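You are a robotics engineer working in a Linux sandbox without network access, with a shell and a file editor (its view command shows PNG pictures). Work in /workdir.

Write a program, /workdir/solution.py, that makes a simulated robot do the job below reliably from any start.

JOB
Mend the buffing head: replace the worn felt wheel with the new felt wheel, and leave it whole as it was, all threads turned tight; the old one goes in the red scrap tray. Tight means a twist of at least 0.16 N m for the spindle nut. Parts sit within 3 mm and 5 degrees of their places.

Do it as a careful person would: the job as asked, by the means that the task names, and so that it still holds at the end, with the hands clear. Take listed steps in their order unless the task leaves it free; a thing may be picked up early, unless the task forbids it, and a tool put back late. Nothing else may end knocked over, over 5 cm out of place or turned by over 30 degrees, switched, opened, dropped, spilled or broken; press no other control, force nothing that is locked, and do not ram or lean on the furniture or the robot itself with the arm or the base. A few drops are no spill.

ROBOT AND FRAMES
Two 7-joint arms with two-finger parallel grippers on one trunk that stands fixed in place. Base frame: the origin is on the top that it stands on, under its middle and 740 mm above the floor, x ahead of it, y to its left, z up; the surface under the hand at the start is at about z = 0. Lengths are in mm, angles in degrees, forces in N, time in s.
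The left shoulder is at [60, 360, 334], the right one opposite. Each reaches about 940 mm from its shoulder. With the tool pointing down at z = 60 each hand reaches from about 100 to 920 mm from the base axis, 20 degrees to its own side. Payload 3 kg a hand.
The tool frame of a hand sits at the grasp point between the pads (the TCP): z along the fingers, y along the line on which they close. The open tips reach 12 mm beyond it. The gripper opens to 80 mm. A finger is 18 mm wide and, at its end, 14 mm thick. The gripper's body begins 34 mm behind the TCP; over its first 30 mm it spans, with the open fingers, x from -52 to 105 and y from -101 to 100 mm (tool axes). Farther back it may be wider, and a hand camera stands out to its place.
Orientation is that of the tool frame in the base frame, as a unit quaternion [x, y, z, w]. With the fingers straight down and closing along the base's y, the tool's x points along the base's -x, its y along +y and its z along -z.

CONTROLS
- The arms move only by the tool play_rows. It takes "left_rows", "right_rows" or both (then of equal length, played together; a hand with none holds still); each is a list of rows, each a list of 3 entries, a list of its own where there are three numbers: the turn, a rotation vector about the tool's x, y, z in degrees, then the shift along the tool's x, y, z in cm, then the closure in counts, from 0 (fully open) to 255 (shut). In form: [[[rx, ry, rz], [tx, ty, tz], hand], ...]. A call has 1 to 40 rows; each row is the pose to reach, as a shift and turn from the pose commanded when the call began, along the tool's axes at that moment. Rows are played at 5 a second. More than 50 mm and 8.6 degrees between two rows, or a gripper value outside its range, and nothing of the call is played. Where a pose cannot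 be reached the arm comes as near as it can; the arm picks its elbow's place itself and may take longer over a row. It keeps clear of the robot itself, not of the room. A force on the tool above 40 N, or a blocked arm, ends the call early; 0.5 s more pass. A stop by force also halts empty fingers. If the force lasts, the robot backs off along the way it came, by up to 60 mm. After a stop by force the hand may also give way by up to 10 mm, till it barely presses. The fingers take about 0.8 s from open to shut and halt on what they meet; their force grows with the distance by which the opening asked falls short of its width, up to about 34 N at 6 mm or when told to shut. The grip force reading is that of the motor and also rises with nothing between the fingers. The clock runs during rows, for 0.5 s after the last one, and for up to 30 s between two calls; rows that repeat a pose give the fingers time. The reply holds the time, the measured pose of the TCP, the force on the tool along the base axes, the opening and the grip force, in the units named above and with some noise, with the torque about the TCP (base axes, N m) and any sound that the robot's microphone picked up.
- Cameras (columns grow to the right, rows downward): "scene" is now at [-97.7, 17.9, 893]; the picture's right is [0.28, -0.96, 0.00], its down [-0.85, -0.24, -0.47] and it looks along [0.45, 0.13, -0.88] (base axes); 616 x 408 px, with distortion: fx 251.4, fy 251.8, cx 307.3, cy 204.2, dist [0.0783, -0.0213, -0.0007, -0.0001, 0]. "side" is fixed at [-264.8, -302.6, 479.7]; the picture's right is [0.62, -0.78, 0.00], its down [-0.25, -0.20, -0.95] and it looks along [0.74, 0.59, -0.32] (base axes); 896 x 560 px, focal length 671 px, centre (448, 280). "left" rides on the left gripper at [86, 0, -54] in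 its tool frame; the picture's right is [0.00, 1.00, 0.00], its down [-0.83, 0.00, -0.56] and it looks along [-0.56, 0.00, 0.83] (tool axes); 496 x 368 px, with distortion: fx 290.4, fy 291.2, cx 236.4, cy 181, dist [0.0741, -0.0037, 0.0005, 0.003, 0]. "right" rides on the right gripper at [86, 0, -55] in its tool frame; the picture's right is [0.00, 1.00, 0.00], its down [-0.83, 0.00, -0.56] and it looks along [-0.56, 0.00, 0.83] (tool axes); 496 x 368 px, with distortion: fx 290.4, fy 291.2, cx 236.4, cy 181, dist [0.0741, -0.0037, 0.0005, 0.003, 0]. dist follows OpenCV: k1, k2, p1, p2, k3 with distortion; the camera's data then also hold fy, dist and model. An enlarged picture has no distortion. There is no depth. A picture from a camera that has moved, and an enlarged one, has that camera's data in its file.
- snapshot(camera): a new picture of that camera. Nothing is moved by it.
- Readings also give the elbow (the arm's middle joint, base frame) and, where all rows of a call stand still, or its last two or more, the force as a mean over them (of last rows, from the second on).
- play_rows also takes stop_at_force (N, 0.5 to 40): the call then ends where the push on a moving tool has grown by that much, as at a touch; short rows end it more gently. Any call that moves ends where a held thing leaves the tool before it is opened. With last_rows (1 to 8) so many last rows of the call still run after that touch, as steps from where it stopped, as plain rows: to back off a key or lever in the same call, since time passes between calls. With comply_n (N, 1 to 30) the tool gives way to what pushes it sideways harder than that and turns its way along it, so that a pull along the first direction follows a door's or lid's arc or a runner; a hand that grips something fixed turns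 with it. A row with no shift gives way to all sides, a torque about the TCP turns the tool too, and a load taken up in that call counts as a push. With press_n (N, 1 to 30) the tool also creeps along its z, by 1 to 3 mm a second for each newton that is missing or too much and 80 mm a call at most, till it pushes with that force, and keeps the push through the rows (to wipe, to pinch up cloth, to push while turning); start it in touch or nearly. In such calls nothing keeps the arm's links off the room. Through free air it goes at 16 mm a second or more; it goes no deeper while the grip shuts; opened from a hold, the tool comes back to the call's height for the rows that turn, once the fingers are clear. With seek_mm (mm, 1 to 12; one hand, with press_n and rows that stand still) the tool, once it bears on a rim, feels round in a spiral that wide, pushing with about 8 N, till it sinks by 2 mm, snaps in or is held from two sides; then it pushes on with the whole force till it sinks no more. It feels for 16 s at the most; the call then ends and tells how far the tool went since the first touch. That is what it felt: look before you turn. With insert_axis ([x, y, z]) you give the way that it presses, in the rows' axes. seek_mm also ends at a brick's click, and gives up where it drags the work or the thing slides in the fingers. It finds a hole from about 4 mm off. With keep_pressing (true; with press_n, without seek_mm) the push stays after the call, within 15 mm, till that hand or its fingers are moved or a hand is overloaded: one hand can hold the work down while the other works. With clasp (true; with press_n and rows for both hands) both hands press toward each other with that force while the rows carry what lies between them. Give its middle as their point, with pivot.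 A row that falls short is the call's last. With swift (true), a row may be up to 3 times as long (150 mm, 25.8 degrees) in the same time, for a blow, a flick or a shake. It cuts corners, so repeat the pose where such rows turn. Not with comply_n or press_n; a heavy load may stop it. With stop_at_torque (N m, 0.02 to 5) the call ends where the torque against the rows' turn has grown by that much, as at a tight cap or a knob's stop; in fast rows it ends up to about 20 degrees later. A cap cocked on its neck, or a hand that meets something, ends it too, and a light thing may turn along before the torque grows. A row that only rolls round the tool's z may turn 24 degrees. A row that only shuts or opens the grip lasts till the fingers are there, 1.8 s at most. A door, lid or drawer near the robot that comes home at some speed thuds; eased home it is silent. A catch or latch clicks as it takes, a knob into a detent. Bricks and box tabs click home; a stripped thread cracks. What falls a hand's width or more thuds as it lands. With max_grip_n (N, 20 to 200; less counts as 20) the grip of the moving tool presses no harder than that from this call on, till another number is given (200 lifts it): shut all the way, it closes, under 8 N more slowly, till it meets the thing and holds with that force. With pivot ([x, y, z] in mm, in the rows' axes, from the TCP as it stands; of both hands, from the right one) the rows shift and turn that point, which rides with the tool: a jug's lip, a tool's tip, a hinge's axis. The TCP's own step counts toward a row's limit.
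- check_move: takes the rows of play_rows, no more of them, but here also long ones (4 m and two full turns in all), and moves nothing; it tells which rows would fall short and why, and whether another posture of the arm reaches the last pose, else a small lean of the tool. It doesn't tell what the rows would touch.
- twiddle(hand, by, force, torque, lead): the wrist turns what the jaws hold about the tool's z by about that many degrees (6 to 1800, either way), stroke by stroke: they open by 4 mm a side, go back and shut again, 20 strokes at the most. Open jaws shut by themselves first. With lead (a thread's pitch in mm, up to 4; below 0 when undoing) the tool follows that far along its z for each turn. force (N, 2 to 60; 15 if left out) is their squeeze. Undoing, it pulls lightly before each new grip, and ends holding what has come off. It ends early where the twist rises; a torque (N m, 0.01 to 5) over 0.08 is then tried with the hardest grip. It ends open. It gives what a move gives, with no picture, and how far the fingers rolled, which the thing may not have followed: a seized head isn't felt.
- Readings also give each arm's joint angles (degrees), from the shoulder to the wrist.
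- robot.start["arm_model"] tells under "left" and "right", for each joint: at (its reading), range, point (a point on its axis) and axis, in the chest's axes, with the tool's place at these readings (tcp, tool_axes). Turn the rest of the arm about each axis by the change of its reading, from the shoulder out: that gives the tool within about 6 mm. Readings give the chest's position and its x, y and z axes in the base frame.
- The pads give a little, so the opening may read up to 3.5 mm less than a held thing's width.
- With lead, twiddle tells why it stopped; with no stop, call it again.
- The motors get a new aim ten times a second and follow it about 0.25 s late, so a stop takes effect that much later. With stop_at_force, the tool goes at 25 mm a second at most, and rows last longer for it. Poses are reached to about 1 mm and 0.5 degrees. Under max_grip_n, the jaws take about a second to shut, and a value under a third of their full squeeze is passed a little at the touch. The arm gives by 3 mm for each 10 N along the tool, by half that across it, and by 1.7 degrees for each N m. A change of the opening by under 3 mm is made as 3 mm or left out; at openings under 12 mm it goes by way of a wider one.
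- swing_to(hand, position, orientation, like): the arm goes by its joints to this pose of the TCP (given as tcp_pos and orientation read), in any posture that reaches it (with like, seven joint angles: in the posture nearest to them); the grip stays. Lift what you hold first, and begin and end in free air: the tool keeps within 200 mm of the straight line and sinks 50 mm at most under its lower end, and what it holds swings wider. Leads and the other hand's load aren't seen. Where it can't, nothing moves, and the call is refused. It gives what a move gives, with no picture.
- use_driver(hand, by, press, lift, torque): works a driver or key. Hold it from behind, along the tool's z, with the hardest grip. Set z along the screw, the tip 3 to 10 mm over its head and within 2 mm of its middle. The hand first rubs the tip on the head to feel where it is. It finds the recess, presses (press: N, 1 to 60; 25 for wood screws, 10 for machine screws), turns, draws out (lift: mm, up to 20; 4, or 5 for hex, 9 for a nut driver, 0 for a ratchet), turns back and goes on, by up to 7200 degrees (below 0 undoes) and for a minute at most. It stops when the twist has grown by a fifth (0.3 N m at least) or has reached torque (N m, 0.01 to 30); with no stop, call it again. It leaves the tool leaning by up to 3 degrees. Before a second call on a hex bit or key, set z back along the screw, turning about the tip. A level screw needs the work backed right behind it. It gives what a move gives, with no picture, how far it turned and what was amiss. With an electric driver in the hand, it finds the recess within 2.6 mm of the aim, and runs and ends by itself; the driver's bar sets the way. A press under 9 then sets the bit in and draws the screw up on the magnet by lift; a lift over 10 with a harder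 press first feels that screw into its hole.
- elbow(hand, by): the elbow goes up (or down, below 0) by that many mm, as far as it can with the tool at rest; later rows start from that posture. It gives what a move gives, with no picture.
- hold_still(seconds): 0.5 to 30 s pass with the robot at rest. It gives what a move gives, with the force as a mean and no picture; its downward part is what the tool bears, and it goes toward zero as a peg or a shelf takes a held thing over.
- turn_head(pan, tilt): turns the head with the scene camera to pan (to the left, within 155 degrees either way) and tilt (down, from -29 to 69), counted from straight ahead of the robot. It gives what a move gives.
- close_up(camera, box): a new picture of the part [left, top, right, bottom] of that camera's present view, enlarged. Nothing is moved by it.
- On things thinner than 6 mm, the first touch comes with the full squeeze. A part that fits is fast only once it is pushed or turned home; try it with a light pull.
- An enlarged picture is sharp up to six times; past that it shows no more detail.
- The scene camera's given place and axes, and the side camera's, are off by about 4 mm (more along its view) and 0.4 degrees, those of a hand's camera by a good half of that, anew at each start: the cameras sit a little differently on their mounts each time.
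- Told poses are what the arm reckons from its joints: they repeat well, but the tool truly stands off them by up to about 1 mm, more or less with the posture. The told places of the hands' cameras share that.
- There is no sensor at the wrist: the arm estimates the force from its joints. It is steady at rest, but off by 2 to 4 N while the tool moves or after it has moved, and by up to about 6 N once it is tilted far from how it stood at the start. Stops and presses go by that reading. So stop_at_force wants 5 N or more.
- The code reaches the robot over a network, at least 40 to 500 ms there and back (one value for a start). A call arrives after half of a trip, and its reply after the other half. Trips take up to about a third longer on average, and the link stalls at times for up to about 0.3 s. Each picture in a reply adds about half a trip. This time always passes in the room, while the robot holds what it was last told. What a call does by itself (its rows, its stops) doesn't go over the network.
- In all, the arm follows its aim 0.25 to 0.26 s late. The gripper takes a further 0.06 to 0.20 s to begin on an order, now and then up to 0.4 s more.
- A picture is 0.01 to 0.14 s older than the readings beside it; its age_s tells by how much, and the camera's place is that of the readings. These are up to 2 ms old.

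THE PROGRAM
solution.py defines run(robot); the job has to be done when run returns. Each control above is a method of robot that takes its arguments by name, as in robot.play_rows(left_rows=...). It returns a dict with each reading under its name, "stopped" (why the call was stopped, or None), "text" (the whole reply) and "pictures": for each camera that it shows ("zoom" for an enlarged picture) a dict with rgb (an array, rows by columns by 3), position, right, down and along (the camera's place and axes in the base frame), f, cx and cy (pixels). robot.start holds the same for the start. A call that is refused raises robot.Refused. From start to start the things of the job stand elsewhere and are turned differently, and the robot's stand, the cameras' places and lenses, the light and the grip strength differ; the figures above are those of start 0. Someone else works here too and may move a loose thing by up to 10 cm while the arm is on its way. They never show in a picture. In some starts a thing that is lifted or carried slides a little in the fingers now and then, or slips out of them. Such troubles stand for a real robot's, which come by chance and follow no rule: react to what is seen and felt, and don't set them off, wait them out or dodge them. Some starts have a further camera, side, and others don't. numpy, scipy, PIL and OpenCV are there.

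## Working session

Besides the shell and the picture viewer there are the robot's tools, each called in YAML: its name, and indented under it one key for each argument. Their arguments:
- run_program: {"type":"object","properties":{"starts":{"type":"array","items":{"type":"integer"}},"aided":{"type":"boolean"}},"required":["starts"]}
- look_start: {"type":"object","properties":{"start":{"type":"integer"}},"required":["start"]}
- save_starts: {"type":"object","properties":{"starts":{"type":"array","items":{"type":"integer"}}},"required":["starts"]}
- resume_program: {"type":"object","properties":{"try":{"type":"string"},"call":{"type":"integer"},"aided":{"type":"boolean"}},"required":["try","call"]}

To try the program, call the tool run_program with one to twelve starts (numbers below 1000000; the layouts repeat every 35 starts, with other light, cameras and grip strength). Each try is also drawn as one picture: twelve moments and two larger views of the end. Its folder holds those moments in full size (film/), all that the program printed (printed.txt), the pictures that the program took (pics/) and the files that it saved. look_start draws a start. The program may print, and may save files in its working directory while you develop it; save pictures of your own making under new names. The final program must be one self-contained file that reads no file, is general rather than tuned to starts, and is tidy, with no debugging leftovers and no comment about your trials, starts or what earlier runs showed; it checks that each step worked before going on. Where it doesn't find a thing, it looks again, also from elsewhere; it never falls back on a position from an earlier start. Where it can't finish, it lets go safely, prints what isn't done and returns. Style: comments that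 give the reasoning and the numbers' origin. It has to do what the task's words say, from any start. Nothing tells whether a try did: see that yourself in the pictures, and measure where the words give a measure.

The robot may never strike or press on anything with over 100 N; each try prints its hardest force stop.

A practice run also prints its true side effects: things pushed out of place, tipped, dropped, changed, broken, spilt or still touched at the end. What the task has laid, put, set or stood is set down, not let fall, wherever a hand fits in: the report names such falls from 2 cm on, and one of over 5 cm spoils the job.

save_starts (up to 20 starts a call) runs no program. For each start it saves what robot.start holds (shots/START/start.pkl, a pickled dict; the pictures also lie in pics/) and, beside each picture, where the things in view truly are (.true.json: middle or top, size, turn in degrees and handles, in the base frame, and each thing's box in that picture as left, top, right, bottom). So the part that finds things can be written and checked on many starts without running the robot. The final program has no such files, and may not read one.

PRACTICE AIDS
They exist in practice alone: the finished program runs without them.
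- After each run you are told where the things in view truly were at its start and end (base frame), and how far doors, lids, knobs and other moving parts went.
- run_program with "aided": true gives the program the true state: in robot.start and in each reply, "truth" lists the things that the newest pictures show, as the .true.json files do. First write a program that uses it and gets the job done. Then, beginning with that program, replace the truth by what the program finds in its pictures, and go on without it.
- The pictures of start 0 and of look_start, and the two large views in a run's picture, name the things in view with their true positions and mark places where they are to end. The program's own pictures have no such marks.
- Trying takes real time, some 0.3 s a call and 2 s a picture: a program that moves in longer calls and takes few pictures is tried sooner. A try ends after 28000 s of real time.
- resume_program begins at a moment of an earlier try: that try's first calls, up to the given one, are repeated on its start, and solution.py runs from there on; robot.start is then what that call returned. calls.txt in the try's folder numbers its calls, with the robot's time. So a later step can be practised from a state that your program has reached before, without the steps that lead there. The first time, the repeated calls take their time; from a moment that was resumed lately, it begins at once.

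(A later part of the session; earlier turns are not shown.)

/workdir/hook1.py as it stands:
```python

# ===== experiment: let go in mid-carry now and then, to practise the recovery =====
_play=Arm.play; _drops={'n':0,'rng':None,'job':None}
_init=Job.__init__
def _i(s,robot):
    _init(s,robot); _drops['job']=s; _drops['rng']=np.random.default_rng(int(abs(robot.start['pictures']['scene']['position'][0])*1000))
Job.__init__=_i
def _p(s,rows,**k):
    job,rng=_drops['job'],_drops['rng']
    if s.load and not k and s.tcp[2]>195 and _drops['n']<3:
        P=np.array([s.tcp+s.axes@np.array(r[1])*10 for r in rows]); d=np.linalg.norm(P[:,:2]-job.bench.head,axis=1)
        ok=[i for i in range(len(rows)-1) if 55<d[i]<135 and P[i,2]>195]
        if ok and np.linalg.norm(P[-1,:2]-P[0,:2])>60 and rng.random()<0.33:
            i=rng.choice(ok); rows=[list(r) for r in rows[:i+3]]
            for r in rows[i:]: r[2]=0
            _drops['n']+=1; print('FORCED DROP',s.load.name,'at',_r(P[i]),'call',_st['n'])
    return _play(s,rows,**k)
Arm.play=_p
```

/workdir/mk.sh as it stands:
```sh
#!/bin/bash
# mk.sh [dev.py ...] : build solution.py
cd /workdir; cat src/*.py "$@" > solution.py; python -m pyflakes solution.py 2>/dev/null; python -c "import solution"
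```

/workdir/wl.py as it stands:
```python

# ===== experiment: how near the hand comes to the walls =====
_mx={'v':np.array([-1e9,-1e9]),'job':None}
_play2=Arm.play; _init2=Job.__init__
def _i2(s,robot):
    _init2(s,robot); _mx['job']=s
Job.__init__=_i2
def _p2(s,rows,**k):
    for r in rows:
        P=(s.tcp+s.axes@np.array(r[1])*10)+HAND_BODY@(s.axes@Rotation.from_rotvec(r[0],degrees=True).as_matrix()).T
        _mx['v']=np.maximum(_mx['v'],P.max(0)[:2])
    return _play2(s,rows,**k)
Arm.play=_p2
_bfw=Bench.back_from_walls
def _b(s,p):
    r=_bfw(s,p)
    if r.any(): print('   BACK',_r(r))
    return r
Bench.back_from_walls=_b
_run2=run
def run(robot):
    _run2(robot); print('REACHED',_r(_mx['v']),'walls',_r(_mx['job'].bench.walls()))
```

run_program:
  starts: [66342,70017,70052,70087,70022,70030,70014,70031]
  aided: true

```text
start 66342: the program ran to its end; ended at 831 s after 260 calls; force stops 0; side effects: none; picture: runs/030_start66342/film.png
truly, at the start (base frame, mm): new felt wheel middle [276.0, 122.0, 10.0], turned 137.0 degrees; spacer collar middle [265.0, 260.0, 126.0], turned -90.0 degrees; cotton mop middle [265.0, 260.0, 143.0], turned -90.0 degrees; clamping flange middle [265.0, 260.0, 157.0], turned -90.0 degrees; spindle nut middle [265.0, 260.0, 169.0], turned -90.0 degrees; worn felt wheel middle [265.0, 260.0, 108.0], turned -90.0 degrees; red scrap tray top [131.0, 160.0, 4.0], turned 34.0 degrees; buffing head leaflet middle [467.0, 383.0, 133.0], turned -81.0 degrees
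truly, at the end (base frame, mm): new felt wheel middle [265.0, 260.0, 108.0], turned 173.0 degrees; spacer collar middle [265.0, 260.0, 126.0], turned -93.0 degrees; cotton mop middle [265.0, 260.0, 143.0], turned -93.0 degrees; clamping flange middle [265.0, 260.0, 157.0], turned -92.0 degrees; spindle nut middle [265.0, 260.0, 169.0], turned 171.0 degrees; worn felt wheel middle [137.0, 154.0, 14.0], turned 51.0 degrees; red scrap tray top [131.0, 160.0, 4.0], turned 34.0 degrees; buffing head leaflet middle [467.0, 383.0, 133.0], turned -81.0 degrees; sunglasses leaflet middle [529.0, -430.0, 133.0], turned -90.0 degrees; lens rest middle [255.0, -630.0, 12.0], turned -90.0 degrees; black right-hand plug-in temple middle [336.0, -788.0, 79.0], turned -90.0 degrees
The new wheel is on, the nut is tight and the worn wheel lies in the tray.
END t=830 calls=260
REACHED [600.3, 592.6] walls [617.0, 733.0]

start 70017: the program ran to its end; ended at 837 s after 255 calls; force stops 0; side effects: none; picture: runs/030_start70017/film.png
truly, at the start (base frame, mm): new felt wheel middle [276.0, 122.0, 10.0], turned 137.0 degrees; spacer collar middle [265.0, 260.0, 126.0], turned -90.0 degrees; cotton mop middle [265.0, 260.0, 143.0], turned -90.0 degrees; clamping flange middle [265.0, 260.0, 157.0], turned -90.0 degrees; spindle nut middle [265.0, 260.0, 169.0], turned -90.0 degrees; worn felt wheel middle [265.0, 260.0, 108.0], turned -90.0 degrees; red scrap tray top [131.0, 160.0, 4.0], turned 34.0 degrees; buffing head leaflet middle [467.0, 383.0, 133.0], turned -81.0 degrees
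truly, at the end (base frame, mm): new felt wheel middle [265.0, 260.0, 108.0], turned 143.0 degrees; spacer collar middle [265.0, 260.0, 126.0], turned -90.0 degrees; cotton mop middle [265.0, 260.0, 143.0], turned -91.0 degrees; clamping flange middle [265.0, 260.0, 157.0], turned -106.0 degrees; spindle nut middle [265.0, 260.0, 169.0], turned 172.0 degrees; worn felt wheel middle [139.0, 152.0, 14.0], turned -118.0 degrees; red scrap tray top [131.0, 160.0, 4.0], turned 34.0 degrees; buffing head leaflet middle [467.0, 383.0, 133.0], turned -81.0 degrees; sunglasses leaflet middle [529.0, -430.0, 133.0], turned -90.0 degrees; lens rest middle [255.0, -630.0, 12.0], turned -90.0 degrees; black right-hand plug-in temple middle [336.0, -788.0, 79.0], turned -90.0 degrees
The new wheel is on, the nut is tight and the worn wheel lies in the tray.
END t=836 calls=255
REACHED [600.3, 593.5] walls [625.0, 733.0]

start 70052: the program ran to its end; ended at 765 s after 262 calls; force stops 0; side effects: none; picture: runs/030_start70052/film.png
truly, at the start (base frame, mm): new felt wheel middle [276.0, 122.0, 10.0], turned 137.0 degrees; spacer collar middle [265.0, 260.0, 126.0], turned -90.0 degrees; cotton mop middle [265.0, 260.0, 143.0], turned -90.0 degrees; clamping flange middle [265.0, 260.0, 157.0], turned -90.0 degrees; spindle nut middle [265.0, 260.0, 169.0], turned -90.0 degrees; worn felt wheel middle [265.0, 260.0, 108.0], turned -90.0 degrees; red scrap tray top [131.0, 160.0, 4.0], turned 34.0 degrees; buffing head leaflet middle [467.0, 383.0, 133.0], turned -81.0 degrees
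truly, at the end (base frame, mm): new felt wheel middle [265.0, 260.0, 108.0], turned 172.0 degrees; spacer collar middle [265.0, 260.0, 126.0], turned -90.0 degrees; cotton mop middle [265.0, 260.0, 143.0], turned -92.0 degrees; clamping flange middle [265.0, 260.0, 157.0], turned -91.0 degrees; spindle nut middle [265.0, 260.0, 169.0], turned 180.0 degrees; worn felt wheel middle [139.0, 151.0, 14.0], turned -123.0 degrees; red scrap tray top [131.0, 161.0, 4.0], turned 34.0 degrees; buffing head leaflet middle [467.0, 383.0, 133.0], turned -81.0 degrees; sunglasses leaflet middle [529.0, -430.0, 133.0], turned -90.0 degrees; lens rest middle [255.0, -630.0, 12.0], turned -90.0 degrees; black right-hand plug-in temple middle [336.0, -788.0, 79.0], turned -90.0 degrees
The new wheel is on, the nut is tight and the worn wheel lies in the tray.
END t=765 calls=262
REACHED [617.0, 593.2] walls [619.0, 733.0]

start 70087: the program ran to its end; ended at 746 s after 245 calls; force stops 0; side effects: none; picture: runs/030_start70087/film.png
truly, at the start (base frame, mm): new felt wheel middle [276.0, 122.0, 10.0], turned 137.0 degrees; spacer collar middle [265.0, 260.0, 126.0], turned -90.0 degrees; cotton mop middle [265.0, 260.0, 143.0], turned -90.0 degrees; clamping flange middle [265.0, 260.0, 157.0], turned -90.0 degrees; spindle nut middle [265.0, 260.0, 169.0], turned -90.0 degrees; worn felt wheel middle [265.0, 260.0, 108.0], turned -90.0 degrees; red scrap tray top [131.0, 160.0, 4.0], turned 34.0 degrees; buffing head leaflet middle [467.0, 383.0, 133.0], turned -81.0 degrees
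truly, at the end (base frame, mm): new felt wheel middle [265.0, 260.0, 108.0], turned 173.0 degrees; spacer collar middle [265.0, 260.0, 126.0], turned -114.0 degrees; cotton mop middle [265.0, 260.0, 143.0], turned -93.0 degrees; clamping flange middle [265.0, 260.0, 157.0], turned -93.0 degrees; spindle nut middle [265.0, 260.0, 169.0], turned -175.0 degrees; worn felt wheel middle [136.0, 152.0, 14.0], turned -141.0 degrees; red scrap tray top [131.0, 160.0, 4.0], turned 34.0 degrees; buffing head leaflet middle [467.0, 383.0, 133.0], turned -81.0 degrees; sunglasses leaflet middle [529.0, -430.0, 133.0], turned -90.0 degrees; lens rest middle [255.0, -630.0, 12.0], turned -90.0 degrees; black right-hand plug-in temple middle [336.0, -788.0, 79.0], turned -90.0 degrees
The new wheel is on, the nut is tight and the worn wheel lies in the tray.
END t=746 calls=245
REACHED [600.3, 592.0] walls [619.0, 733.0]

start 70022: the program ran to its end; ended at 696 s after 231 calls; force stops 0; side effects: none; picture: runs/030_start70022/film.png
truly, at the start (base frame, mm): new felt wheel middle [187.0, 195.0, 10.0], turned -34.0 degrees; spacer collar middle [365.0, 210.0, 126.0], turned -90.0 degrees; cotton mop middle [365.0, 210.0, 143.0], turned -90.0 degrees; clamping flange middle [365.0, 210.0, 157.0], turned -90.0 degrees; spindle nut middle [365.0, 210.0, 169.0], turned -90.0 degrees; worn felt wheel middle [365.0, 210.0, 108.0], turned -90.0 degrees; red scrap tray top [365.0, 372.0, 4.0], turned -90.0 degrees; buffing head leaflet middle [595.0, 234.0, 133.0], turned -83.0 degrees
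truly, at the end (base frame, mm): new felt wheel middle [365.0, 210.0, 108.0], turned -39.0 degrees; spacer collar middle [365.0, 210.0, 126.0], turned -91.0 degrees; cotton mop middle [365.0, 210.0, 143.0], turned -90.0 degrees; clamping flange middle [365.0, 210.0, 157.0], turned -89.0 degrees; spindle nut middle [365.0, 210.0, 169.0], turned 176.0 degrees; worn felt wheel middle [376.0, 372.0, 14.0], turned -47.0 degrees; red scrap tray top [365.0, 372.0, 4.0], turned -90.0 degrees; sunglasses leaflet middle [629.0, -480.0, 133.0], turned -90.0 degrees; red scrap tray middle [365.0, 372.0, 15.0], turned -90.0 degrees; lens rest middle [355.0, -680.0, 12.0], turned -90.0 degrees; black sunglass front middle [355.0, -265.0, 24.0], turned -90.0 degrees; brown sunglass front middle [429.0, -265.0, 24.0], turned -90.0 degrees
The new wheel is on, the nut is tight and the worn wheel lies in the tray.
END t=696 calls=231
REACHED [631.8, 592.2] walls [731.0, 717.0]

start 70030: the program ran to its end; ended at 718 s after 236 calls; force stops 0; side effects: none; picture: runs/030_start70030/film.png
truly, at the start (base frame, mm): new felt wheel middle [206.0, 114.0, 10.0], turned -112.0 degrees; spacer collar middle [365.0, 260.0, 126.0], turned -90.0 degrees; cotton mop middle [365.0, 260.0, 143.0], turned -90.0 degrees; clamping flange middle [365.0, 260.0, 157.0], turned -90.0 degrees; spindle nut middle [365.0, 260.0, 169.0], turned -90.0 degrees; worn felt wheel middle [365.0, 260.0, 108.0], turned -90.0 degrees; red scrap tray top [304.0, 471.0, 4.0], turned -124.0 degrees; buffing head leaflet middle [557.0, 231.0, 133.0], turned -103.0 degrees; brown sunglass front middle [429.0, -215.0, 24.0], turned -90.0 degrees; black sunglass front middle [355.0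, -215.0, 24.0], turned -90.0 degrees
truly, at the end (base frame, mm): new felt wheel middle [365.0, 260.0, 108.0], turned -101.0 degrees; spacer collar middle [365.0, 260.0, 126.0], turned -89.0 degrees; cotton mop middle [365.0, 260.0, 143.0], turned -93.0 degrees; clamping flange middle [365.0, 260.0, 157.0], turned -108.0 degrees; spindle nut middle [365.0, 260.0, 169.0], turned 162.0 degrees; worn felt wheel middle [314.0, 466.0, 14.0], turned -64.0 degrees; red scrap tray top [304.0, 471.0, 4.0], turned -124.0 degrees; sunglasses leaflet middle [629.0, -430.0, 133.0], turned -90.0 degrees; red scrap tray middle [304.0, 471.0, 15.0], turned -124.0 degrees; lens rest middle [355.0, -630.0, 12.0], turned -90.0 degrees; buffing head leaflet middle [557.0, 231.0, 133.0], turned -103.0 degrees; black right-hand plug-in temple middle [436.0, -788.0, 79.0], turned -90.0 degrees
The new wheel is on, the nut is tight and the worn wheel lies in the tray.
END t=718 calls=236
REACHED [600.3, 699.9] walls [717.0, 733.0]

start 70014: the program ran to its end; ended at 732 s after 235 calls; force stops 0; side effects: none; picture: runs/030_start70014/film.png
truly, at the start (base frame, mm): new felt wheel middle [303.0, 4.0, 10.0], turned 34.0 degrees; spacer collar middle [365.0, 210.0, 126.0], turned -90.0 degrees; cotton mop middle [365.0, 210.0, 143.0], turned -90.0 degrees; clamping flange middle [365.0, 210.0, 157.0], turned -90.0 degrees; spindle nut middle [365.0, 210.0, 169.0], turned -90.0 degrees; worn felt wheel middle [365.0, 210.0, 108.0], turned -90.0 degrees; red scrap tray top [314.0, 407.0, 4.0], turned -80.0 degrees; buffing head leaflet middle [552.0, 139.0, 133.0], turned -101.0 degrees
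truly, at the end (base frame, mm): new felt wheel middle [365.0, 210.0, 108.0], turned 18.0 degrees; spacer collar middle [365.0, 210.0, 126.0], turned -73.0 degrees; cotton mop middle [365.0, 210.0, 143.0], turned -90.0 degrees; clamping flange middle [365.0, 210.0, 157.0], turned -90.0 degrees; spindle nut middle [365.0, 210.0, 169.0], turned 166.0 degrees; worn felt wheel middle [326.0, 408.0, 14.0], turned -39.0 degrees; red scrap tray top [314.0, 407.0, 4.0], turned -80.0 degrees; sunglasses leaflet middle [629.0, -480.0, 133.0], turned -90.0 degrees; red scrap tray middle [314.0, 407.0, 15.0], turned -80.0 degrees; lens rest middle [355.0, -680.0, 12.0], turned -90.0 degrees; black sunglass front middle [355.0, -265.0, 24.0], turned -90.0 degrees; brown sunglass front middle [429.0, -265.0, 24.0], turned -90.0 degrees
The new wheel is on, the nut is tight and the worn wheel lies in the tray.
END t=732 calls=235
REACHED [642.6, 649.0] walls [719.0, 715.0]

start 70031: the program ran to its end; ended at 695 s after 230 calls; force stops 0; side effects: none; picture: runs/030_start70031/film.png
truly, at the start (base frame, mm): new felt wheel middle [209.0, 64.0, 10.0], turned -113.0 degrees; spacer collar middle [365.0, 210.0, 126.0], turned -90.0 degrees; cotton mop middle [365.0, 210.0, 143.0], turned -90.0 degrees; clamping flange middle [365.0, 210.0, 157.0], turned -90.0 degrees; spindle nut middle [365.0, 210.0, 169.0], turned -90.0 degrees; worn felt wheel middle [365.0, 210.0, 108.0], turned -90.0 degrees; red scrap tray top [289.0, 395.0, 4.0], turned -94.0 degrees; buffing head leaflet middle [549.0, 119.0, 133.0], turned -94.0 degrees
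truly, at the end (base frame, mm): new felt wheel middle [365.0, 210.0, 108.0], turned -76.0 degrees; spacer collar middle [365.0, 210.0, 126.0], turned -46.0 degrees; cotton mop middle [365.0, 210.0, 143.0], turned -90.0 degrees; clamping flange middle [365.0, 210.0, 157.0], turned -89.0 degrees; spindle nut middle [365.0, 210.0, 169.0], turned 168.0 degrees; worn felt wheel middle [302.0, 394.0, 14.0], turned -56.0 degrees; red scrap tray top [289.0, 395.0, 4.0], turned -94.0 degrees; sunglasses leaflet middle [629.0, -480.0, 133.0], turned -90.0 degrees; red scrap tray middle [289.0, 395.0, 15.0], turned -94.0 degrees; lens rest middle [355.0, -680.0, 12.0], turned -90.0 degrees; black sunglass front middle [355.0, -265.0, 24.0], turned -90.0 degrees; brown sunglass front middle [429.0, -265.0, 24.0], turned -90.0 degrees
The new wheel is on, the nut is tight and the worn wheel lies in the tray.
END t=695 calls=230
REACHED [614.5, 650.0] walls [715.0, 721.0]
```

```bash
cd /workdir && for r in runs/030_*; do echo "== $r"; grep -E 'BACK|again|SHORT|TEXT|set_down' $r/log.txt | grep -v 'F \[.*SHORT $' | cut -c1-150; done | head -90; ./mk.sh dev.py hook1.py wl.py
```

```text
== runs/030_start66342
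      #5 TEXT right hand out of reach, approached as far as the arm can: row 1
      #16 TEXT right hand out of reach, approached as far as the arm can: row 1
      #24 TEXT right hand out of reach, approached as far as the arm can: row 1
      #33 TEXT right hand out of reach, approached as far as the arm can: row 1
      #35 TEXT right hand out of reach, approached as far as the arm can: row 1
#37 t=252 set_down ['nut', [396.0, 60.0, 0.0], 0]
#53 t=280 set_down ['flange', [180.0, 36.0, 0.0], 0]
#69 t=310 set_down ['mop', [516.0, 12.0, 0.0], 0]
#87 t=346 set_down ['collar', [300.0, -36.0, 0.0], 38.0]
#103 t=382 set_down ['worn', [420.0, -60.0, 0.0], 38.24]
      #113 TEXT right hand out of reach, approached as far as the arm can: row 1
#128 t=423 set_down ['worn', [136.7, 152.2, 4.0], -0.16]
      #193 TEXT right hand out of reach, approached as far as the arm can: row 1
      #241 TEXT right hand out of reach, approached as far as the arm can: row 1
      #249 TEXT right hand out of reach, approached as far as the arm can: row 1
== runs/030_start70014
      #5 TEXT right hand out of reach, approached as far as the arm can: row 1
      #16 TEXT right hand out of reach, approached as far as the arm can: row 1
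      #24 TEXT right hand out of reach, approached as far as the arm can: row 1
      #33 TEXT right hand out of reach, approached as far as the arm can: row 1
      #35 TEXT right hand out of reach, approached as far as the arm can: row 1
#37 t=232 set_down ['nut', [228.0, 132.0, 0.0], 0]
#53 t=260 set_down ['flange', [180.0, 12.0, 0.0], 0]
#70 t=294 set_down ['mop', [540.0, -156.0, 0.0], 0]
#88 t=333 set_down ['collar', [444.0, 444.0, 0.0], 38.0]
#105 t=372 set_down ['worn', [326.5, 407.1, 4.0], 28.0]
== runs/030_start70017
      #5 TEXT right hand out of reach, approached as far as the arm can: row 1
      #16 TEXT right hand out of reach, approached as far as the arm can: row 1
      #24 TEXT right hand out of reach, approached as far as the arm can: row 1
      #33 TEXT right hand out of reach, approached as far as the arm can: row 1
      #35 TEXT right hand out of reach, approached as far as the arm can: row 1
#37 t=257 set_down ['nut', [396.0, 60.0, 0.0], 0]
#53 t=290 set_down ['flange', [180.0, 36.0, 0.0], 0]
#69 t=324 set_down ['mop', [516.0, 12.0, 0.0], 0]
#87 t=364 set_down ['collar', [300.0, -36.0, 0.0], 38.0]
      #105 TEXT left hand out of reach, approached as far as the arm can: row 1
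#108 t=409 set_down ['worn', [136.8, 153.1, 4.0], 28.0]
      #116 TEXT left hand out of reach, approached as far as the arm can: row 1
      #166 TEXT right hand out of reach, approached as far as the arm can: row 1
      #244 TEXT right hand out of reach, approached as far as the arm can: row 1
== runs/030_start70022
      #15 TEXT right hand out of reach, approached as far as the arm can: row 1
      #23 TEXT right hand out of reach, approached as far as the arm can: row 1
      #32 TEXT right hand out of reach, approached as far as the arm can: row 1
      #34 TEXT right hand out of reach, approached as far as the arm can: row 1
#36 t=230 set_down ['nut', [372.0, 60.0, 0.0], 0]
#52 t=256 set_down ['flange', [228.0, 60.0, 0.0], 0]
#68 t=285 set_down ['mop', [468.0, -36.0, 0.0], 0]
#86 t=320 set_down ['collar', [276.0, -60.0, 0.0], 38.0]
#103 t=355 set_down ['worn', [374.0, 371.0, 4.0], 28.0]
== runs/030_start70030
      #5 TEXT right hand out of reach, approached as far as the arm can: row 1
      #16 TEXT right hand out of reach, approached as far as the arm can: row 1
      #24 TEXT right hand out of reach, approached as far as the arm can: row 1
      #33 TEXT right hand out of reach, approached as far as the arm can: row 1
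#36 t=229 set_down ['nut', [348.0, 84.0, 0.0], 0]
#52 t=257 set_down ['flange', [444.0, -36.0, 0.0], 0]
#68 t=286 set_down ['mop', [252.0, -12.0, 0.0], 0]
#86 t=322 set_down ['collar', [396.0, 564.0, 0.0], 38.0]
#103 t=358 set_down ['worn', [312.1, 466.3, 4.0], 28.0]
      #152 TEXT right hand out of reach, approached as far as the arm can: row 1
      #172 TEXT right hand out of reach, approached as far as the arm can: row 1
      #193 TEXT right hand out of reach, approached as far as the arm can: row 1
== runs/030_start70031
      #5 TEXT right hand out of reach, approached as far as the arm can: row 1
      #16 TEXT right hand out of reach, approached as far as the arm can: row 1
      #24 TEXT right hand out of reach, approached as far as the arm can: row 1
      #33 TEXT right hand out of reach, approached as far as the arm can: row 1
      #35 TEXT right hand out of reach, approached as far as the arm can: row 1
#37 t=230 set_down ['nut', [348.0, 36.0, 0.0], 0]
#53 t=256 set_down ['flange', [228.0, 156.0, 0.0], 0]
#69 t=285 set_down ['mop', [252.0, -60.0, 0.0], 0]
#87 t=320 set_down ['collar', [420.0, 444.0, 0.0], 38.0]
#104 t=357 set_down ['worn', [299.7, 394.3, 4.0], 28.0]
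== runs/030_start70052
   BACK [-20.4, 0.0, 0.0]
   BACK [-20.4, 0.0, 0.0]
   BACK [-20.4, 0.0, 0.0]
      #3 TEXT right hand out of reach, approached as far as the arm can: row 1
      #18 TEXT right hand out of reach, approached as far as the arm can: row 1
      #26 TEXT right hand out of reach, approached as far as the arm can: row 1
      #35 TEXT right hand out of reach, approached as far as the arm can: row 1
      #37 TEXT right hand out of reach, approached as far as the arm can: row 1
#39 t=247 set_down ['nut', [396.0, 84.0, 0.0], 0]
#55 t=272 set_down ['flange', [180.0, 36.0, 0.0], 0]
#71 t=301 set_down ['mop', [300.0, -12.0, 0.0], 0]
#89 t=335 set_down ['collar', [468.0, -36.0, 0.0], 38.0]
      #95 TEXT left hand out of reach, approached as far as the arm can: row 1
```

View /workdir/runs/030_start66342/film.png

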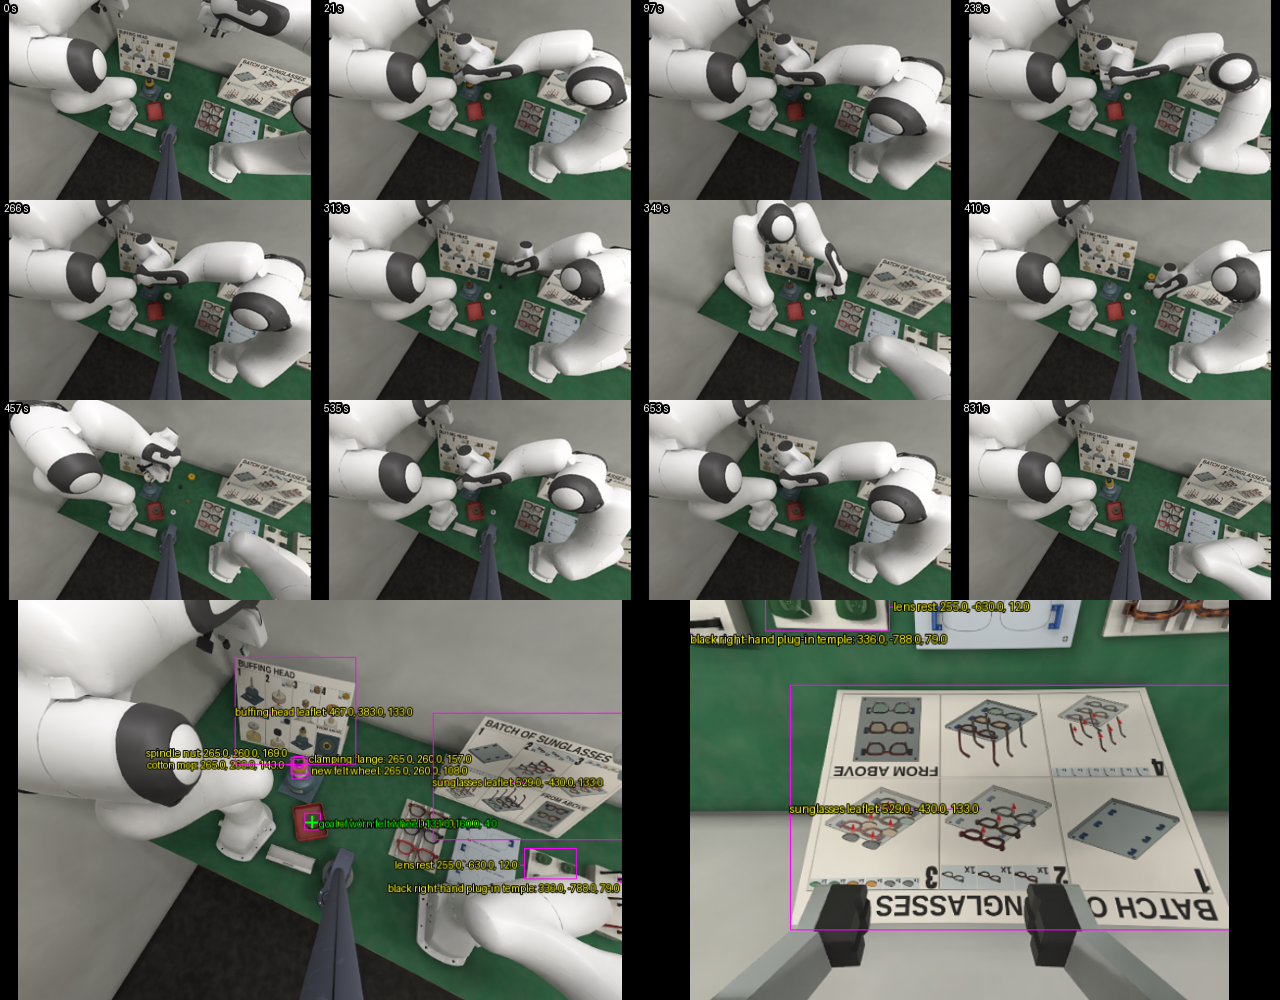

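run_program:
  starts: [70122,70157,70192,70227,70056,70057,70073,70079]
  aided: true

```text
start 70122: the program ran to its end; ended at 1051 s after 332 calls; force stops 0; side effects: none; picture: runs/031_start70122/film.png
truly, at the start (base frame, mm): new felt wheel middle [276.0, 122.0, 10.0], turned 137.0 degrees; spacer collar middle [265.0, 260.0, 126.0], turned -90.0 degrees; cotton mop middle [265.0, 260.0, 143.0], turned -90.0 degrees; clamping flange middle [265.0, 260.0, 157.0], turned -90.0 degrees; spindle nut middle [265.0, 260.0, 169.0], turned -90.0 degrees; worn felt wheel middle [265.0, 260.0, 108.0], turned -90.0 degrees; red scrap tray top [131.0, 160.0, 4.0], turned 34.0 degrees; buffing head leaflet middle [467.0, 383.0, 133.0], turned -81.0 degrees
truly, at the end (base frame, mm): new felt wheel middle [265.0, 260.0, 108.0], turned 143.0 degrees; spacer collar middle [265.0, 260.0, 126.0], turned -90.0 degrees; cotton mop middle [265.0, 260.0, 143.0], turned 20.0 degrees; clamping flange middle [265.0, 260.0, 157.0], turned -141.0 degrees; spindle nut middle [265.0, 260.0, 169.0], turned -25.0 degrees; worn felt wheel middle [131.0, 159.0, 14.0], turned -135.0 degrees; red scrap tray top [130.0, 160.0, 4.0], turned 34.0 degrees; buffing head leaflet middle [467.0, 383.0, 133.0], turned -81.0 degrees; sunglasses leaflet middle [529.0, -430.0, 133.0], turned -90.0 degrees; lens rest middle [255.0, -630.0, 12.0], turned -90.0 degrees; black right-hand plug-in temple middle [336.0, -788.0, 79.0], turned -90.0 degrees
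FORCED DROP spindle nut at [295.6, 214.2, 215.3] call 35
spindle nut: it has left the jaws; trying again
FORCED DROP clamping flange at [316.6, 202.8, 215.5] call 55
clamping flange: it has left the jaws; trying again
FORCED DROP cotton mop at [342.1, 174.3, 215.2] call 77
cotton mop: it has left the jaws; trying again
The new wheel is on, the nut is tight and the worn wheel lies in the tray.
END t=1051 calls=332
REACHED [609.6, 631.7] walls [621.0, 733.0]

start 70157: the program ran to its end; ended at 946 s after 350 calls; force stops 0; side effects: none; picture: runs/031_start70157/film.png
truly, at the start (base frame, mm): new felt wheel middle [276.0, 122.0, 10.0], turned 137.0 degrees; spacer collar middle [265.0, 260.0, 126.0], turned -90.0 degrees; cotton mop middle [265.0, 260.0, 143.0], turned -90.0 degrees; clamping flange middle [265.0, 260.0, 157.0], turned -90.0 degrees; spindle nut middle [265.0, 260.0, 169.0], turned -90.0 degrees; worn felt wheel middle [265.0, 260.0, 108.0], turned -90.0 degrees; red scrap tray top [131.0, 160.0, 4.0], turned 34.0 degrees; buffing head leaflet middle [467.0, 383.0, 133.0], turned -81.0 degrees; brown sunglass front middle [329.0, -215.0, 24.0], turned -90.0 degrees
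truly, at the end (base frame, mm): new felt wheel middle [265.0, 260.0, 108.0], turned -171.0 degrees; spacer collar middle [222.0, 108.0, 8.0], turned 130.0 degrees; cotton mop middle [324.0, -12.0, 9.0], turned -110.0 degrees; clamping flange middle [421.0, 84.0, 5.0], turned -111.0 degrees; spindle nut middle [279.0, 175.0, 16.0], turned -18.0 degrees; worn felt wheel middle [136.0, 153.0, 14.0], turned -126.0 degrees; red scrap tray top [131.0, 160.0, 4.0], turned 34.0 degrees; buffing head leaflet middle [467.0, 383.0, 133.0], turned -81.0 degrees; sunglasses leaflet middle [529.0, -430.0, 133.0], turned -90.0 degrees; lens rest middle [255.0, -630.0, 12.0], turned -90.0 degrees; black right-hand plug-in temple middle [336.0, -788.0, 79.0], turned -90.0 degrees
FORCED DROP spindle nut at [306.2, 197.7, 214.7] call 35
spindle nut: it has left the jaws; trying again
FORCED DROP spacer collar at [229.9, 163.4, 215.0] call 100
spacer collar: it has left the jaws; trying again
spacer collar: it is nowhere to be seen; trying again
spacer collar: it is nowhere to be seen; trying again
spacer collar: it is nowhere to be seen; trying again
spacer collar: it is nowhere to be seen; trying again
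spacer collar: it is nowhere to be seen; trying again
spacer collar: it is nowhere to be seen; trying again
Stopped at the spacer collar: too many attempts failed.
Not done: fit the spacer collar; fit the cotton mop; fit the clamping flange; fit the spindle nut; check on the worn felt wheel.
END t=946 calls=350
REACHED [601.4, 662.0] walls [619.0, 733.0]

start 70192: the program ran to its end; ended at 686 s after 277 calls; force stops 0; side effects: none; picture: runs/031_start70192/film.png
truly, at the start (base frame, mm): new felt wheel middle [276.0, 122.0, 10.0], turned 137.0 degrees; spacer collar middle [265.0, 260.0, 126.0], turned -90.0 degrees; cotton mop middle [265.0, 260.0, 143.0], turned -90.0 degrees; clamping flange middle [265.0, 260.0, 157.0], turned -90.0 degrees; spindle nut middle [265.0, 260.0, 169.0], turned -90.0 degrees; worn felt wheel middle [265.0, 260.0, 108.0], turned -90.0 degrees; red scrap tray top [131.0, 160.0, 4.0], turned 34.0 degrees; buffing head leaflet middle [467.0, 383.0, 133.0], turned -81.0 degrees
truly, at the end (base frame, mm): new felt wheel middle [276.0, 122.0, 10.0], turned 137.0 degrees; spacer collar middle [265.0, 260.0, 126.0], turned -91.0 degrees; cotton mop middle [265.0, 260.0, 143.0], turned -91.0 degrees; clamping flange middle [241.0, 164.0, 5.0], turned -15.0 degrees; spindle nut middle [396.0, 60.0, 8.0], turned 147.0 degrees; worn felt wheel middle [265.0, 260.0, 108.0], turned -91.0 degrees; red scrap tray top [129.0, 159.0, 4.0], turned 33.0 degrees; buffing head leaflet middle [467.0, 383.0, 133.0], turned -81.0 degrees; sunglasses leaflet middle [529.0, -430.0, 133.0], turned -90.0 degrees; lens rest middle [255.0, -630.0, 12.0], turned -90.0 degrees; black right-hand plug-in temple middle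 [336.0, -788.0, 79.0], turned -90.0 degrees
FORCED DROP clamping flange at [236.0, 184.2, 214.5] call 51
clamping flange: it has left the jaws; trying again
clamping flange: it is nowhere to be seen; trying again
clamping flange: it is nowhere to be seen; trying again
clamping flange: it is nowhere to be seen; trying again
clamping flange: it is nowhere to be seen; trying again
clamping flange: it is nowhere to be seen; trying again
Stopped at the clamping flange: too many attempts failed.
Not done: take off the clamping flange; take off the cotton mop; take off the spacer collar; take off the worn felt wheel; scrap the worn felt wheel; fit the new felt wheel; fit the spacer collar; fit the cotton mop; fit the clamping flange; fit the spindle nut; check on the worn felt wheel.
END t=686 calls=277
REACHED [619.0, 622.0] walls [619.0, 733.0]

start 70227: the program ran to its end; ended at 892 s after 286 calls; force stops 0; side effects: none; picture: runs/031_start70227/film.png
truly, at the start (base frame, mm): new felt wheel middle [276.0, 122.0, 10.0], turned 137.0 degrees; spacer collar middle [265.0, 260.0, 126.0], turned -90.0 degrees; cotton mop middle [265.0, 260.0, 143.0], turned -90.0 degrees; clamping flange middle [265.0, 260.0, 157.0], turned -90.0 degrees; spindle nut middle [265.0, 260.0, 169.0], turned -90.0 degrees; worn felt wheel middle [265.0, 260.0, 108.0], turned -90.0 degrees; red scrap tray top [131.0, 160.0, 4.0], turned 34.0 degrees; buffing head leaflet middle [467.0, 383.0, 133.0], turned -81.0 degrees
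truly, at the end (base frame, mm): new felt wheel middle [265.0, 260.0, 108.0], turned 168.0 degrees; spacer collar middle [265.0, 260.0, 126.0], turned -94.0 degrees; cotton mop middle [265.0, 260.0, 143.0], turned -90.0 degrees; clamping flange middle [265.0, 260.0, 157.0], turned -90.0 degrees; spindle nut middle [265.0, 260.0, 169.0], turned 179.0 degrees; worn felt wheel middle [137.0, 150.0, 14.0], turned -135.0 degrees; red scrap tray top [131.0, 160.0, 4.0], turned 34.0 degrees; buffing head leaflet middle [467.0, 383.0, 133.0], turned -81.0 degrees; sunglasses leaflet middle [529.0, -430.0, 133.0], turned -90.0 degrees; lens rest middle [255.0, -630.0, 12.0], turned -90.0 degrees; black right-hand plug-in temple middle [336.0, -788.0, 79.0], turned -90.0 degrees
FORCED DROP new felt wheel at [271.4, 189.2, 215.6] call 123
new felt wheel: it has left the jaws; trying again
FORCED DROP new felt wheel at [274.5, 184.1, 215.2] call 145
new felt wheel: it has left the jaws; trying again
The new wheel is on, the nut is tight and the worn wheel lies in the tray.
END t=892 calls=286
REACHED [600.3, 592.1] walls [617.0, 733.0]

start 70056: the program ran to its end; ended at 682 s after 234 calls; force stops 0; side effects: buff worn was dropped, not set down; picture: runs/031_start70056/film.png
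truly, at the start (base frame, mm): new felt wheel middle [320.0, 31.0, 10.0], turned 122.0 degrees; spacer collar middle [365.0, 260.0, 126.0], turned -90.0 degrees; cotton mop middle [365.0, 260.0, 143.0], turned -90.0 degrees; clamping flange middle [365.0, 260.0, 157.0], turned -90.0 degrees; spindle nut middle [365.0, 260.0, 169.0], turned -90.0 degrees; worn felt wheel middle [365.0, 260.0, 108.0], turned -90.0 degrees; red scrap tray top [339.0, 434.0, 4.0], turned -80.0 degrees; red scrap tray middle [339.0, 434.0, 15.0], turned -80.0 degrees; buffing head leaflet middle [562.0, 204.0, 133.0], turned -88.0 degrees
truly, at the end (base frame, mm): new felt wheel middle [320.0, 31.0, 10.0], turned 122.0 degrees; spacer collar middle [419.0, 564.0, 8.0], turned -21.0 degrees; cotton mop middle [349.0, 143.0, 9.0], turned -143.0 degrees; clamping flange middle [180.0, 38.0, 5.0], turned -56.0 degrees; spindle nut middle [233.0, 155.0, 8.0], turned 147.0 degrees; worn felt wheel middle [392.0, 344.0, 15.0], turned -67.0 degrees; red scrap tray top [339.0, 434.0, 4.0], turned -80.0 degrees; sunglasses leaflet middle [629.0, -430.0, 133.0], turned -90.0 degrees; red scrap tray middle [339.0, 434.0, 15.0], turned -80.0 degrees; lens rest middle [355.0, -630.0, 12.0], turned -90.0 degrees; black right-hand plug-in temple middle [436.0, -788.0, 79.0], turned -90.0 degrees
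FORCED DROP spindle nut at [300.9, 201.1, 215.0] call 34
spindle nut: it has left the jaws; trying again
FORCED DROP cotton mop at [383.8, 166.1, 215.0] call 100
cotton mop: it has left the jaws; trying again
FORCED DROP worn felt wheel at [391.3, 333.7, 214.9] call 177
worn felt wheel: it has left the jaws; trying again
Stopped at the worn felt wheel: no hand gets at it.
Not done: scrap the worn felt wheel; fit the new felt wheel; fit the spacer collar; fit the cotton mop; fit the clamping flange; fit the spindle nut; check on the worn felt wheel.
END t=682 calls=234
REACHED [631.9, 694.5] walls [717.0, 733.0]

start 70057: the program ran to its end; ended at 764 s after 267 calls; force stops 0; side effects: none; picture: runs/031_start70057/film.png
truly, at the start (base frame, mm): new felt wheel middle [187.0, 195.0, 10.0], turned -34.0 degrees; spacer collar middle [365.0, 210.0, 126.0], turned -90.0 degrees; cotton mop middle [365.0, 210.0, 143.0], turned -90.0 degrees; clamping flange middle [365.0, 210.0, 157.0], turned -90.0 degrees; spindle nut middle [365.0, 210.0, 169.0], turned -90.0 degrees; worn felt wheel middle [365.0, 210.0, 108.0], turned -90.0 degrees; red scrap tray top [365.0, 372.0, 4.0], turned -90.0 degrees; buffing head leaflet middle [595.0, 234.0, 133.0], turned -83.0 degrees; red scrap tray middle [365.0, 372.0, 15.0], turned -90.0 degrees
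truly, at the end (base frame, mm): new felt wheel middle [365.0, 210.0, 108.0], turned -39.0 degrees; spacer collar middle [365.0, 210.0, 126.0], turned 79.0 degrees; cotton mop middle [365.0, 210.0, 143.0], turned 34.0 degrees; clamping flange middle [365.0, 210.0, 157.0], turned -91.0 degrees; spindle nut middle [365.0, 210.0, 169.0], turned -34.0 degrees; worn felt wheel middle [377.0, 370.0, 14.0], turned -47.0 degrees; red scrap tray top [365.0, 372.0, 4.0], turned -90.0 degrees; sunglasses leaflet middle [629.0, -480.0, 133.0], turned -90.0 degrees; red scrap tray middle [365.0, 372.0, 15.0], turned -90.0 degrees; lens rest middle [355.0, -680.0, 12.0], turned -90.0 degrees; black sunglass front middle [355.0, -265.0, 24.0], turned -90.0 degrees; brown sunglass front middle [429.0, -265.0, 24.0], turned -90.0 degrees
FORCED DROP spindle nut at [369.2, 114.4, 214.9] call 35
spindle nut: it has left the jaws; trying again
FORCED DROP cotton mop at [324.5, 165.5, 214.9] call 68
cotton mop: it has left the jaws; trying again
FORCED DROP spacer collar at [349.0, 103.9, 215.4] call 87
spacer collar: it has left the jaws; trying again
The new wheel is on, the nut is tight and the worn wheel lies in the tray.
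END t=764 calls=267
REACHED [628.7, 592.0] walls [729.0, 721.0]

start 70073: the program ran to its end; ended at 1186 s after 388 calls; force stops 1, the hardest at 40 N; side effects: none; picture: runs/031_start70073/film.png
truly, at the start (base frame, mm): new felt wheel middle [221.0, 169.0, 10.0], turned 82.0 degrees; spacer collar middle [365.0, 210.0, 126.0], turned -90.0 degrees; cotton mop middle [365.0, 210.0, 143.0], turned -90.0 degrees; clamping flange middle [365.0, 210.0, 157.0], turned -90.0 degrees; spindle nut middle [365.0, 210.0, 169.0], turned -90.0 degrees; worn felt wheel middle [365.0, 210.0, 108.0], turned -90.0 degrees; red scrap tray top [357.0, 416.0, 4.0], turned -66.0 degrees; buffing head leaflet middle [597.0, 219.0, 133.0], turned -94.0 degrees
truly, at the end (base frame, mm): new felt wheel middle [365.0, 210.0, 108.0], turned 172.0 degrees; spacer collar middle [365.0, 210.0, 126.0], turned 45.0 degrees; cotton mop middle [365.0, 210.0, 143.0], turned -161.0 degrees; clamping flange middle [365.0, 210.0, 157.0], turned -146.0 degrees; spindle nut middle [365.0, 210.0, 169.0], turned 171.0 degrees; worn felt wheel middle [367.0, 421.0, 14.0], turned -38.0 degrees; red scrap tray top [357.0, 416.0, 4.0], turned -66.0 degrees; sunglasses leaflet middle [629.0, -480.0, 133.0], turned -90.0 degrees; red scrap tray middle [357.0, 416.0, 15.0], turned -66.0 degrees; lens rest middle [355.0, -680.0, 12.0], turned -90.0 degrees; black sunglass front middle [355.0, -265.0, 24.0], turned -90.0 degrees; brown sunglass front middle [429.0, -265.0, 24.0], turned -90.0 degrees
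FORCED DROP spacer collar at [431.9, 119.7, 300.2] call 85
spacer collar: it has left the jaws; trying again
FORCED DROP new felt wheel at [278.1, 183.7, 215.2] call 126
new felt wheel: it has left the jaws; trying again
FORCED DROP new felt wheel at [329.8, 129.5, 214.7] call 147
new felt wheel: it has left the jaws; trying again
spacer collar: it has left the jaws; trying again
The new wheel is on, the nut is tight and the worn wheel lies in the tray.
END t=1186 calls=388
REACHED [700.3, 592.8] walls [725.0, 717.0]

start 70079: the program ran to its end; ended at 680 s after 249 calls; force stops 0; side effects: buff worn was dropped, not set down; picture: runs/031_start70079/film.png
truly, at the start (base frame, mm): new felt wheel middle [353.0, 55.0, 10.0], turned 128.0 degrees; spacer collar middle [365.0, 210.0, 126.0], turned -90.0 degrees; cotton mop middle [365.0, 210.0, 143.0], turned -90.0 degrees; clamping flange middle [365.0, 210.0, 157.0], turned -90.0 degrees; spindle nut middle [365.0, 210.0, 169.0], turned -90.0 degrees; worn felt wheel middle [365.0, 210.0, 108.0], turned -90.0 degrees; red scrap tray top [392.0, 453.0, 4.0], turned -74.0 degrees; buffing head leaflet middle [585.0, 113.0, 133.0], turned -88.0 degrees; red scrap tray middle [392.0, 453.0, 15.0], turned -74.0 degrees
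truly, at the end (base frame, mm): new felt wheel middle [353.0, 55.0, 10.0], turned 128.0 degrees; spacer collar middle [515.0, 468.0, 8.0], turned -19.0 degrees; cotton mop middle [229.0, -11.0, 9.0], turned -87.0 degrees; clamping flange middle [422.0, -59.0, 5.0], turned -143.0 degrees; spindle nut middle [232.0, 132.0, 8.0], turned -176.0 degrees; worn felt wheel middle [343.0, 327.0, 10.0], turned -75.0 degrees; red scrap tray top [392.0, 453.0, 4.0], turned -74.0 degrees; sunglasses leaflet middle [629.0, -480.0, 133.0], turned -90.0 degrees; red scrap tray middle [392.0, 453.0, 15.0], turned -74.0 degrees; lens rest middle [355.0, -680.0, 12.0], turned -90.0 degrees; black sunglass front middle [355.0, -265.0, 24.0], turned -90.0 degrees; brown sunglass front middle [429.0, -265.0, 24.0], turned -90.0 degrees
FORCED DROP worn felt wheel at [408.6, 309.8, 215.0] call 101
worn felt wheel: it has left the jaws; trying again
FORCED DROP worn felt wheel at [393.0, 285.8, 214.4] call 123
worn felt wheel: it has left the jaws; trying again
worn felt wheel: the fingers met something on the way down; trying again
worn felt wheel: the fingers met something on the way down; trying again
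worn felt wheel: the fingers met something on the way down; trying again
worn felt wheel: the fingers met something on the way down; trying again
worn felt wheel: the fingers met something on the way down; trying again
Stopped at the worn felt wheel: too many attempts failed.
Not done: scrap the worn felt wheel; fit the new felt wheel; fit the spacer collar; fit the cotton mop; fit the clamping flange; fit the spindle nut; check on the worn felt wheel.
END t=680 calls=249
REACHED [685.1, 630.3] walls [725.0, 713.0]
```

```bash
cd /workdir && grep -n -A28 'FORCED DROP spacer' runs/031_start70157/log.txt | cut -c1-230; echo; grep -n 'STRAY' runs/031_start70157/log.txt | sed -n 3,24p | cut -c1-200
```

```text
129:FORCED DROP spacer collar at [229.9, 163.4, 215.0] call 100
130-      #101 TEXT heard: thud
131-spacer collar: it has left the jaws; trying again
132-#101 t=378 free_hand ['collar']
133-   #103   l move [204.8, 99.8, 215.0] -> err [0.1, 0.0, -0.6] yaw -57.1 lean 38.4 F [-0.6, 1.8, -0.9] w 44.0  
134-   #104 look: tray [[131.3, 161.5], 33.69] {'new': [274.5, 123.6, 0.0], 'nut': [279.6, 177.2, 0.0], 'flange': [421.1, 82.9, 0.0], 'mop': [324.6, -11.6, 0.0], 'collar': None}
135-#104 t=380 take_off ['collar']
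136-   #105   l move [267.3, 259.4, 215.0] -> err [-0.3, 0.9, 0.2] yaw -25.8 lean 37.9 F [-0.2, 0.1, 1.1] w 44.0  [-1, -23, 28, 158, 8, 81, -9]
137-   #107 FIT collar dof1 from [265.5, 260.3, 163.8] -> [265.5, 260.3, 169.7] pitch 0.0 contrast 0.42 shows False | truth ([221.0, 183.0, 13.0], 149)
138-#107 t=385 search ['collar']
139-   #108 look: tray [[131.3, 161.5], 33.69] {'new': [274.5, 123.6, 0.0], 'nut': [279.6, 177.2, 0.0], 'flange': [421.1, 82.9, 0.0], 'mop': [324.6, -11.6, 0.0], 'collar': None}
140-   #108 STRAY collar 0.77 at [221.3, 181.2, 8.0] axis [0.0, 0.0, 1.0] free False | truth ([221.0, 183.0, 13.0], 149)
141-#108 t=385 look_from ['left', [280.0, 181.2]]
142-   #109   l move [280.0, 181.2, 330.0] -> err [0.5, 0.1, 0.1] yaw -0.1 lean 34.8 F [1.3, 1.3, -0.1] w 44.0  [-2, -30, 26, 144, 23, 98, 14]
143-   #110 look: tray [[130.8, 161.8], 33.69] {'new': [276.4, 123.0, 0.0], 'nut': [279.6, 177.2, 0.0], 'flange': [421.1, 82.9, 0.0], 'mop': [323.3, -11.2, 0.0], 'collar': None}
144-   #111 STRAY collar 0.88 at [221.6, 181.0, 8.0] axis [0.0, 0.0, 1.0] free False | truth ([221.0, 183.0, 13.0], 149)
145-#111 t=389 regrip ['collar', [0.88, [221.6, 181.0, 8.0], [0.0, 0.0, 1.0], np.False_]]
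146-   #111 choose ['left', 0, 44] -> None
147-   #111 choose ['right', 0, 44] -> None
148-   #111 choose ['left', 20, 44] -> None
149-   #111 choose ['right', 20, 44] -> None
150-   #111 choose ['left', 38.0, 44] -> None
151-   #111 choose ['right', 38.0, 44] -> None
152-   #111 choose ['left', -20.0, 44] -> None
153-   #111 choose ['right', -20.0, 44] -> None
154-#111 t=389 drag ['collar', [0.88, [221.6, 181.0, 8.0], [0.0, 0.0, 1.0], np.False_]]
155-   #111 choose ['left', 20, 0] -> None
156-   #112 choose ['left', 40, 0] -> [[226.7, 186.1, 16.0], -76.23]
157-   #114   l move [227.2, 184.0, 215.0] -> err [-0.3, -1.1, -0.3] yaw -76.4 lean 40.0 F [1.1, 0.5, 1.2] w 0.0  [17, -24, 41, 157, -1, 79, -26]

62:   #51 STRAY nut 0.96 at [278.3, 175.2, 15.8] axis [0.3, 1.0, 0.0] free True | truth ([279.0, 175.0, 16.0], 90)
67:   #55 STRAY nut 0.96 at [279.6, 177.2, 15.8] axis [0.3, 1.0, 0.0] free True | truth ([279.0, 175.0, 16.0], 90)
140:   #108 STRAY collar 0.77 at [221.3, 181.2, 8.0] axis [0.0, 0.0, 1.0] free False | truth ([221.0, 183.0, 13.0], 149)
144:   #111 STRAY collar 0.88 at [221.6, 181.0, 8.0] axis [0.0, 0.0, 1.0] free False | truth ([221.0, 183.0, 13.0], 149)
166:   #121 STRAY collar 0.80 at [219.8, 176.4, 12.9] axis [-0.5, 0.0, 0.9] free False | truth ([220.0, 178.0, 12.0], 158)
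170:   #124 STRAY collar 0.71 at [219.9, 178.0, 12.9] axis [-0.3, -0.4, 0.9] free False | truth ([220.0, 178.0, 12.0], 158)
245:   #164 STRAY collar 0.74 at [218.7, 175.6, 12.0] axis [0.3, 1.0, 0.0] free False | truth ([220.0, 178.0, 12.0], 158)
249:   #167 STRAY collar 0.59 at [220.8, 178.0, 12.9] axis [0.5, 0.0, 0.9] free False | truth ([220.0, 178.0, 12.0], 158)
254:   #170 STRAY collar 0.30 at [366.4, 427.5, 12.0] axis [-1.0, 0.3, 0.0] free False | truth ([220.0, 178.0, 12.0], 158)
259:   #173 STRAY collar 0.30 at [572.2, 180.0, 8.0] axis [0.0, 0.0, 1.0] free False | truth ([220.0, 178.0, 12.0], 158)
263:   #175 STRAY collar 0.26 at [370.8, 402.8, 12.0] axis [-1.0, 0.3, 0.0] free False | truth ([220.0, 178.0, 12.0], 158)
267:   #177 STRAY collar 0.02 at [465.8, 681.5, 8.0] axis [0.0, 0.0, 1.0] free False | truth ([220.0, 178.0, 12.0], 158)
272:   #180 STRAY collar 0.02 at [409.7, -211.0, 8.0] axis [0.0, 0.0, 1.0] free False | truth ([220.0, 178.0, 12.0], 158)
276:   #182 STRAY collar 0.02 at [475.0, -48.5, 8.0] axis [0.0, 0.0, 1.0] free False | truth ([220.0, 178.0, 12.0], 158)
285:   #186 STRAY collar 0.02 at [477.8, -110.8, 8.0] axis [0.0, 0.0, 1.0] free False | truth ([220.0, 178.0, 12.0], 158)
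290:   #190 STRAY collar 0.52 at [219.8, 178.0, 12.9] axis [0.5, 0.0, 0.9] free False | truth ([220.0, 178.0, 12.0], 158)
295:   #193 STRAY collar 0.02 at [478.0, -109.9, 8.0] axis [0.0, 0.0, 1.0] free True | truth ([220.0, 178.0, 12.0], 158)
299:   #195 STRAY collar 0.02 at [405.8, -145.2, 8.0] axis [0.0, 0.0, 1.0] free False | truth ([220.0, 178.0, 12.0], 158)
304:   #198 STRAY collar 0.29 at [370.8, 402.8, 12.0] axis [-1.0, 0.3, 0.0] free False | truth ([220.0, 178.0, 12.0], 158)
309:   #201 STRAY collar 0.34 at [371.0, 402.8, 12.9] axis [-0.3, -0.4, 0.9] free False | truth ([220.0, 178.0, 12.0], 158)
314:   #204 STRAY collar 0.29 at [571.4, 176.8, 12.0] axis [1.0, 0.3, 0.0] free False | truth ([220.0, 178.0, 12.0], 158)
318:   #206 STRAY collar 0.02 at [463.7, 683.5, 8.0] axis [0.0, 0.0, 1.0] free False | truth ([220.0, 178.0, 12.0], 158)
```

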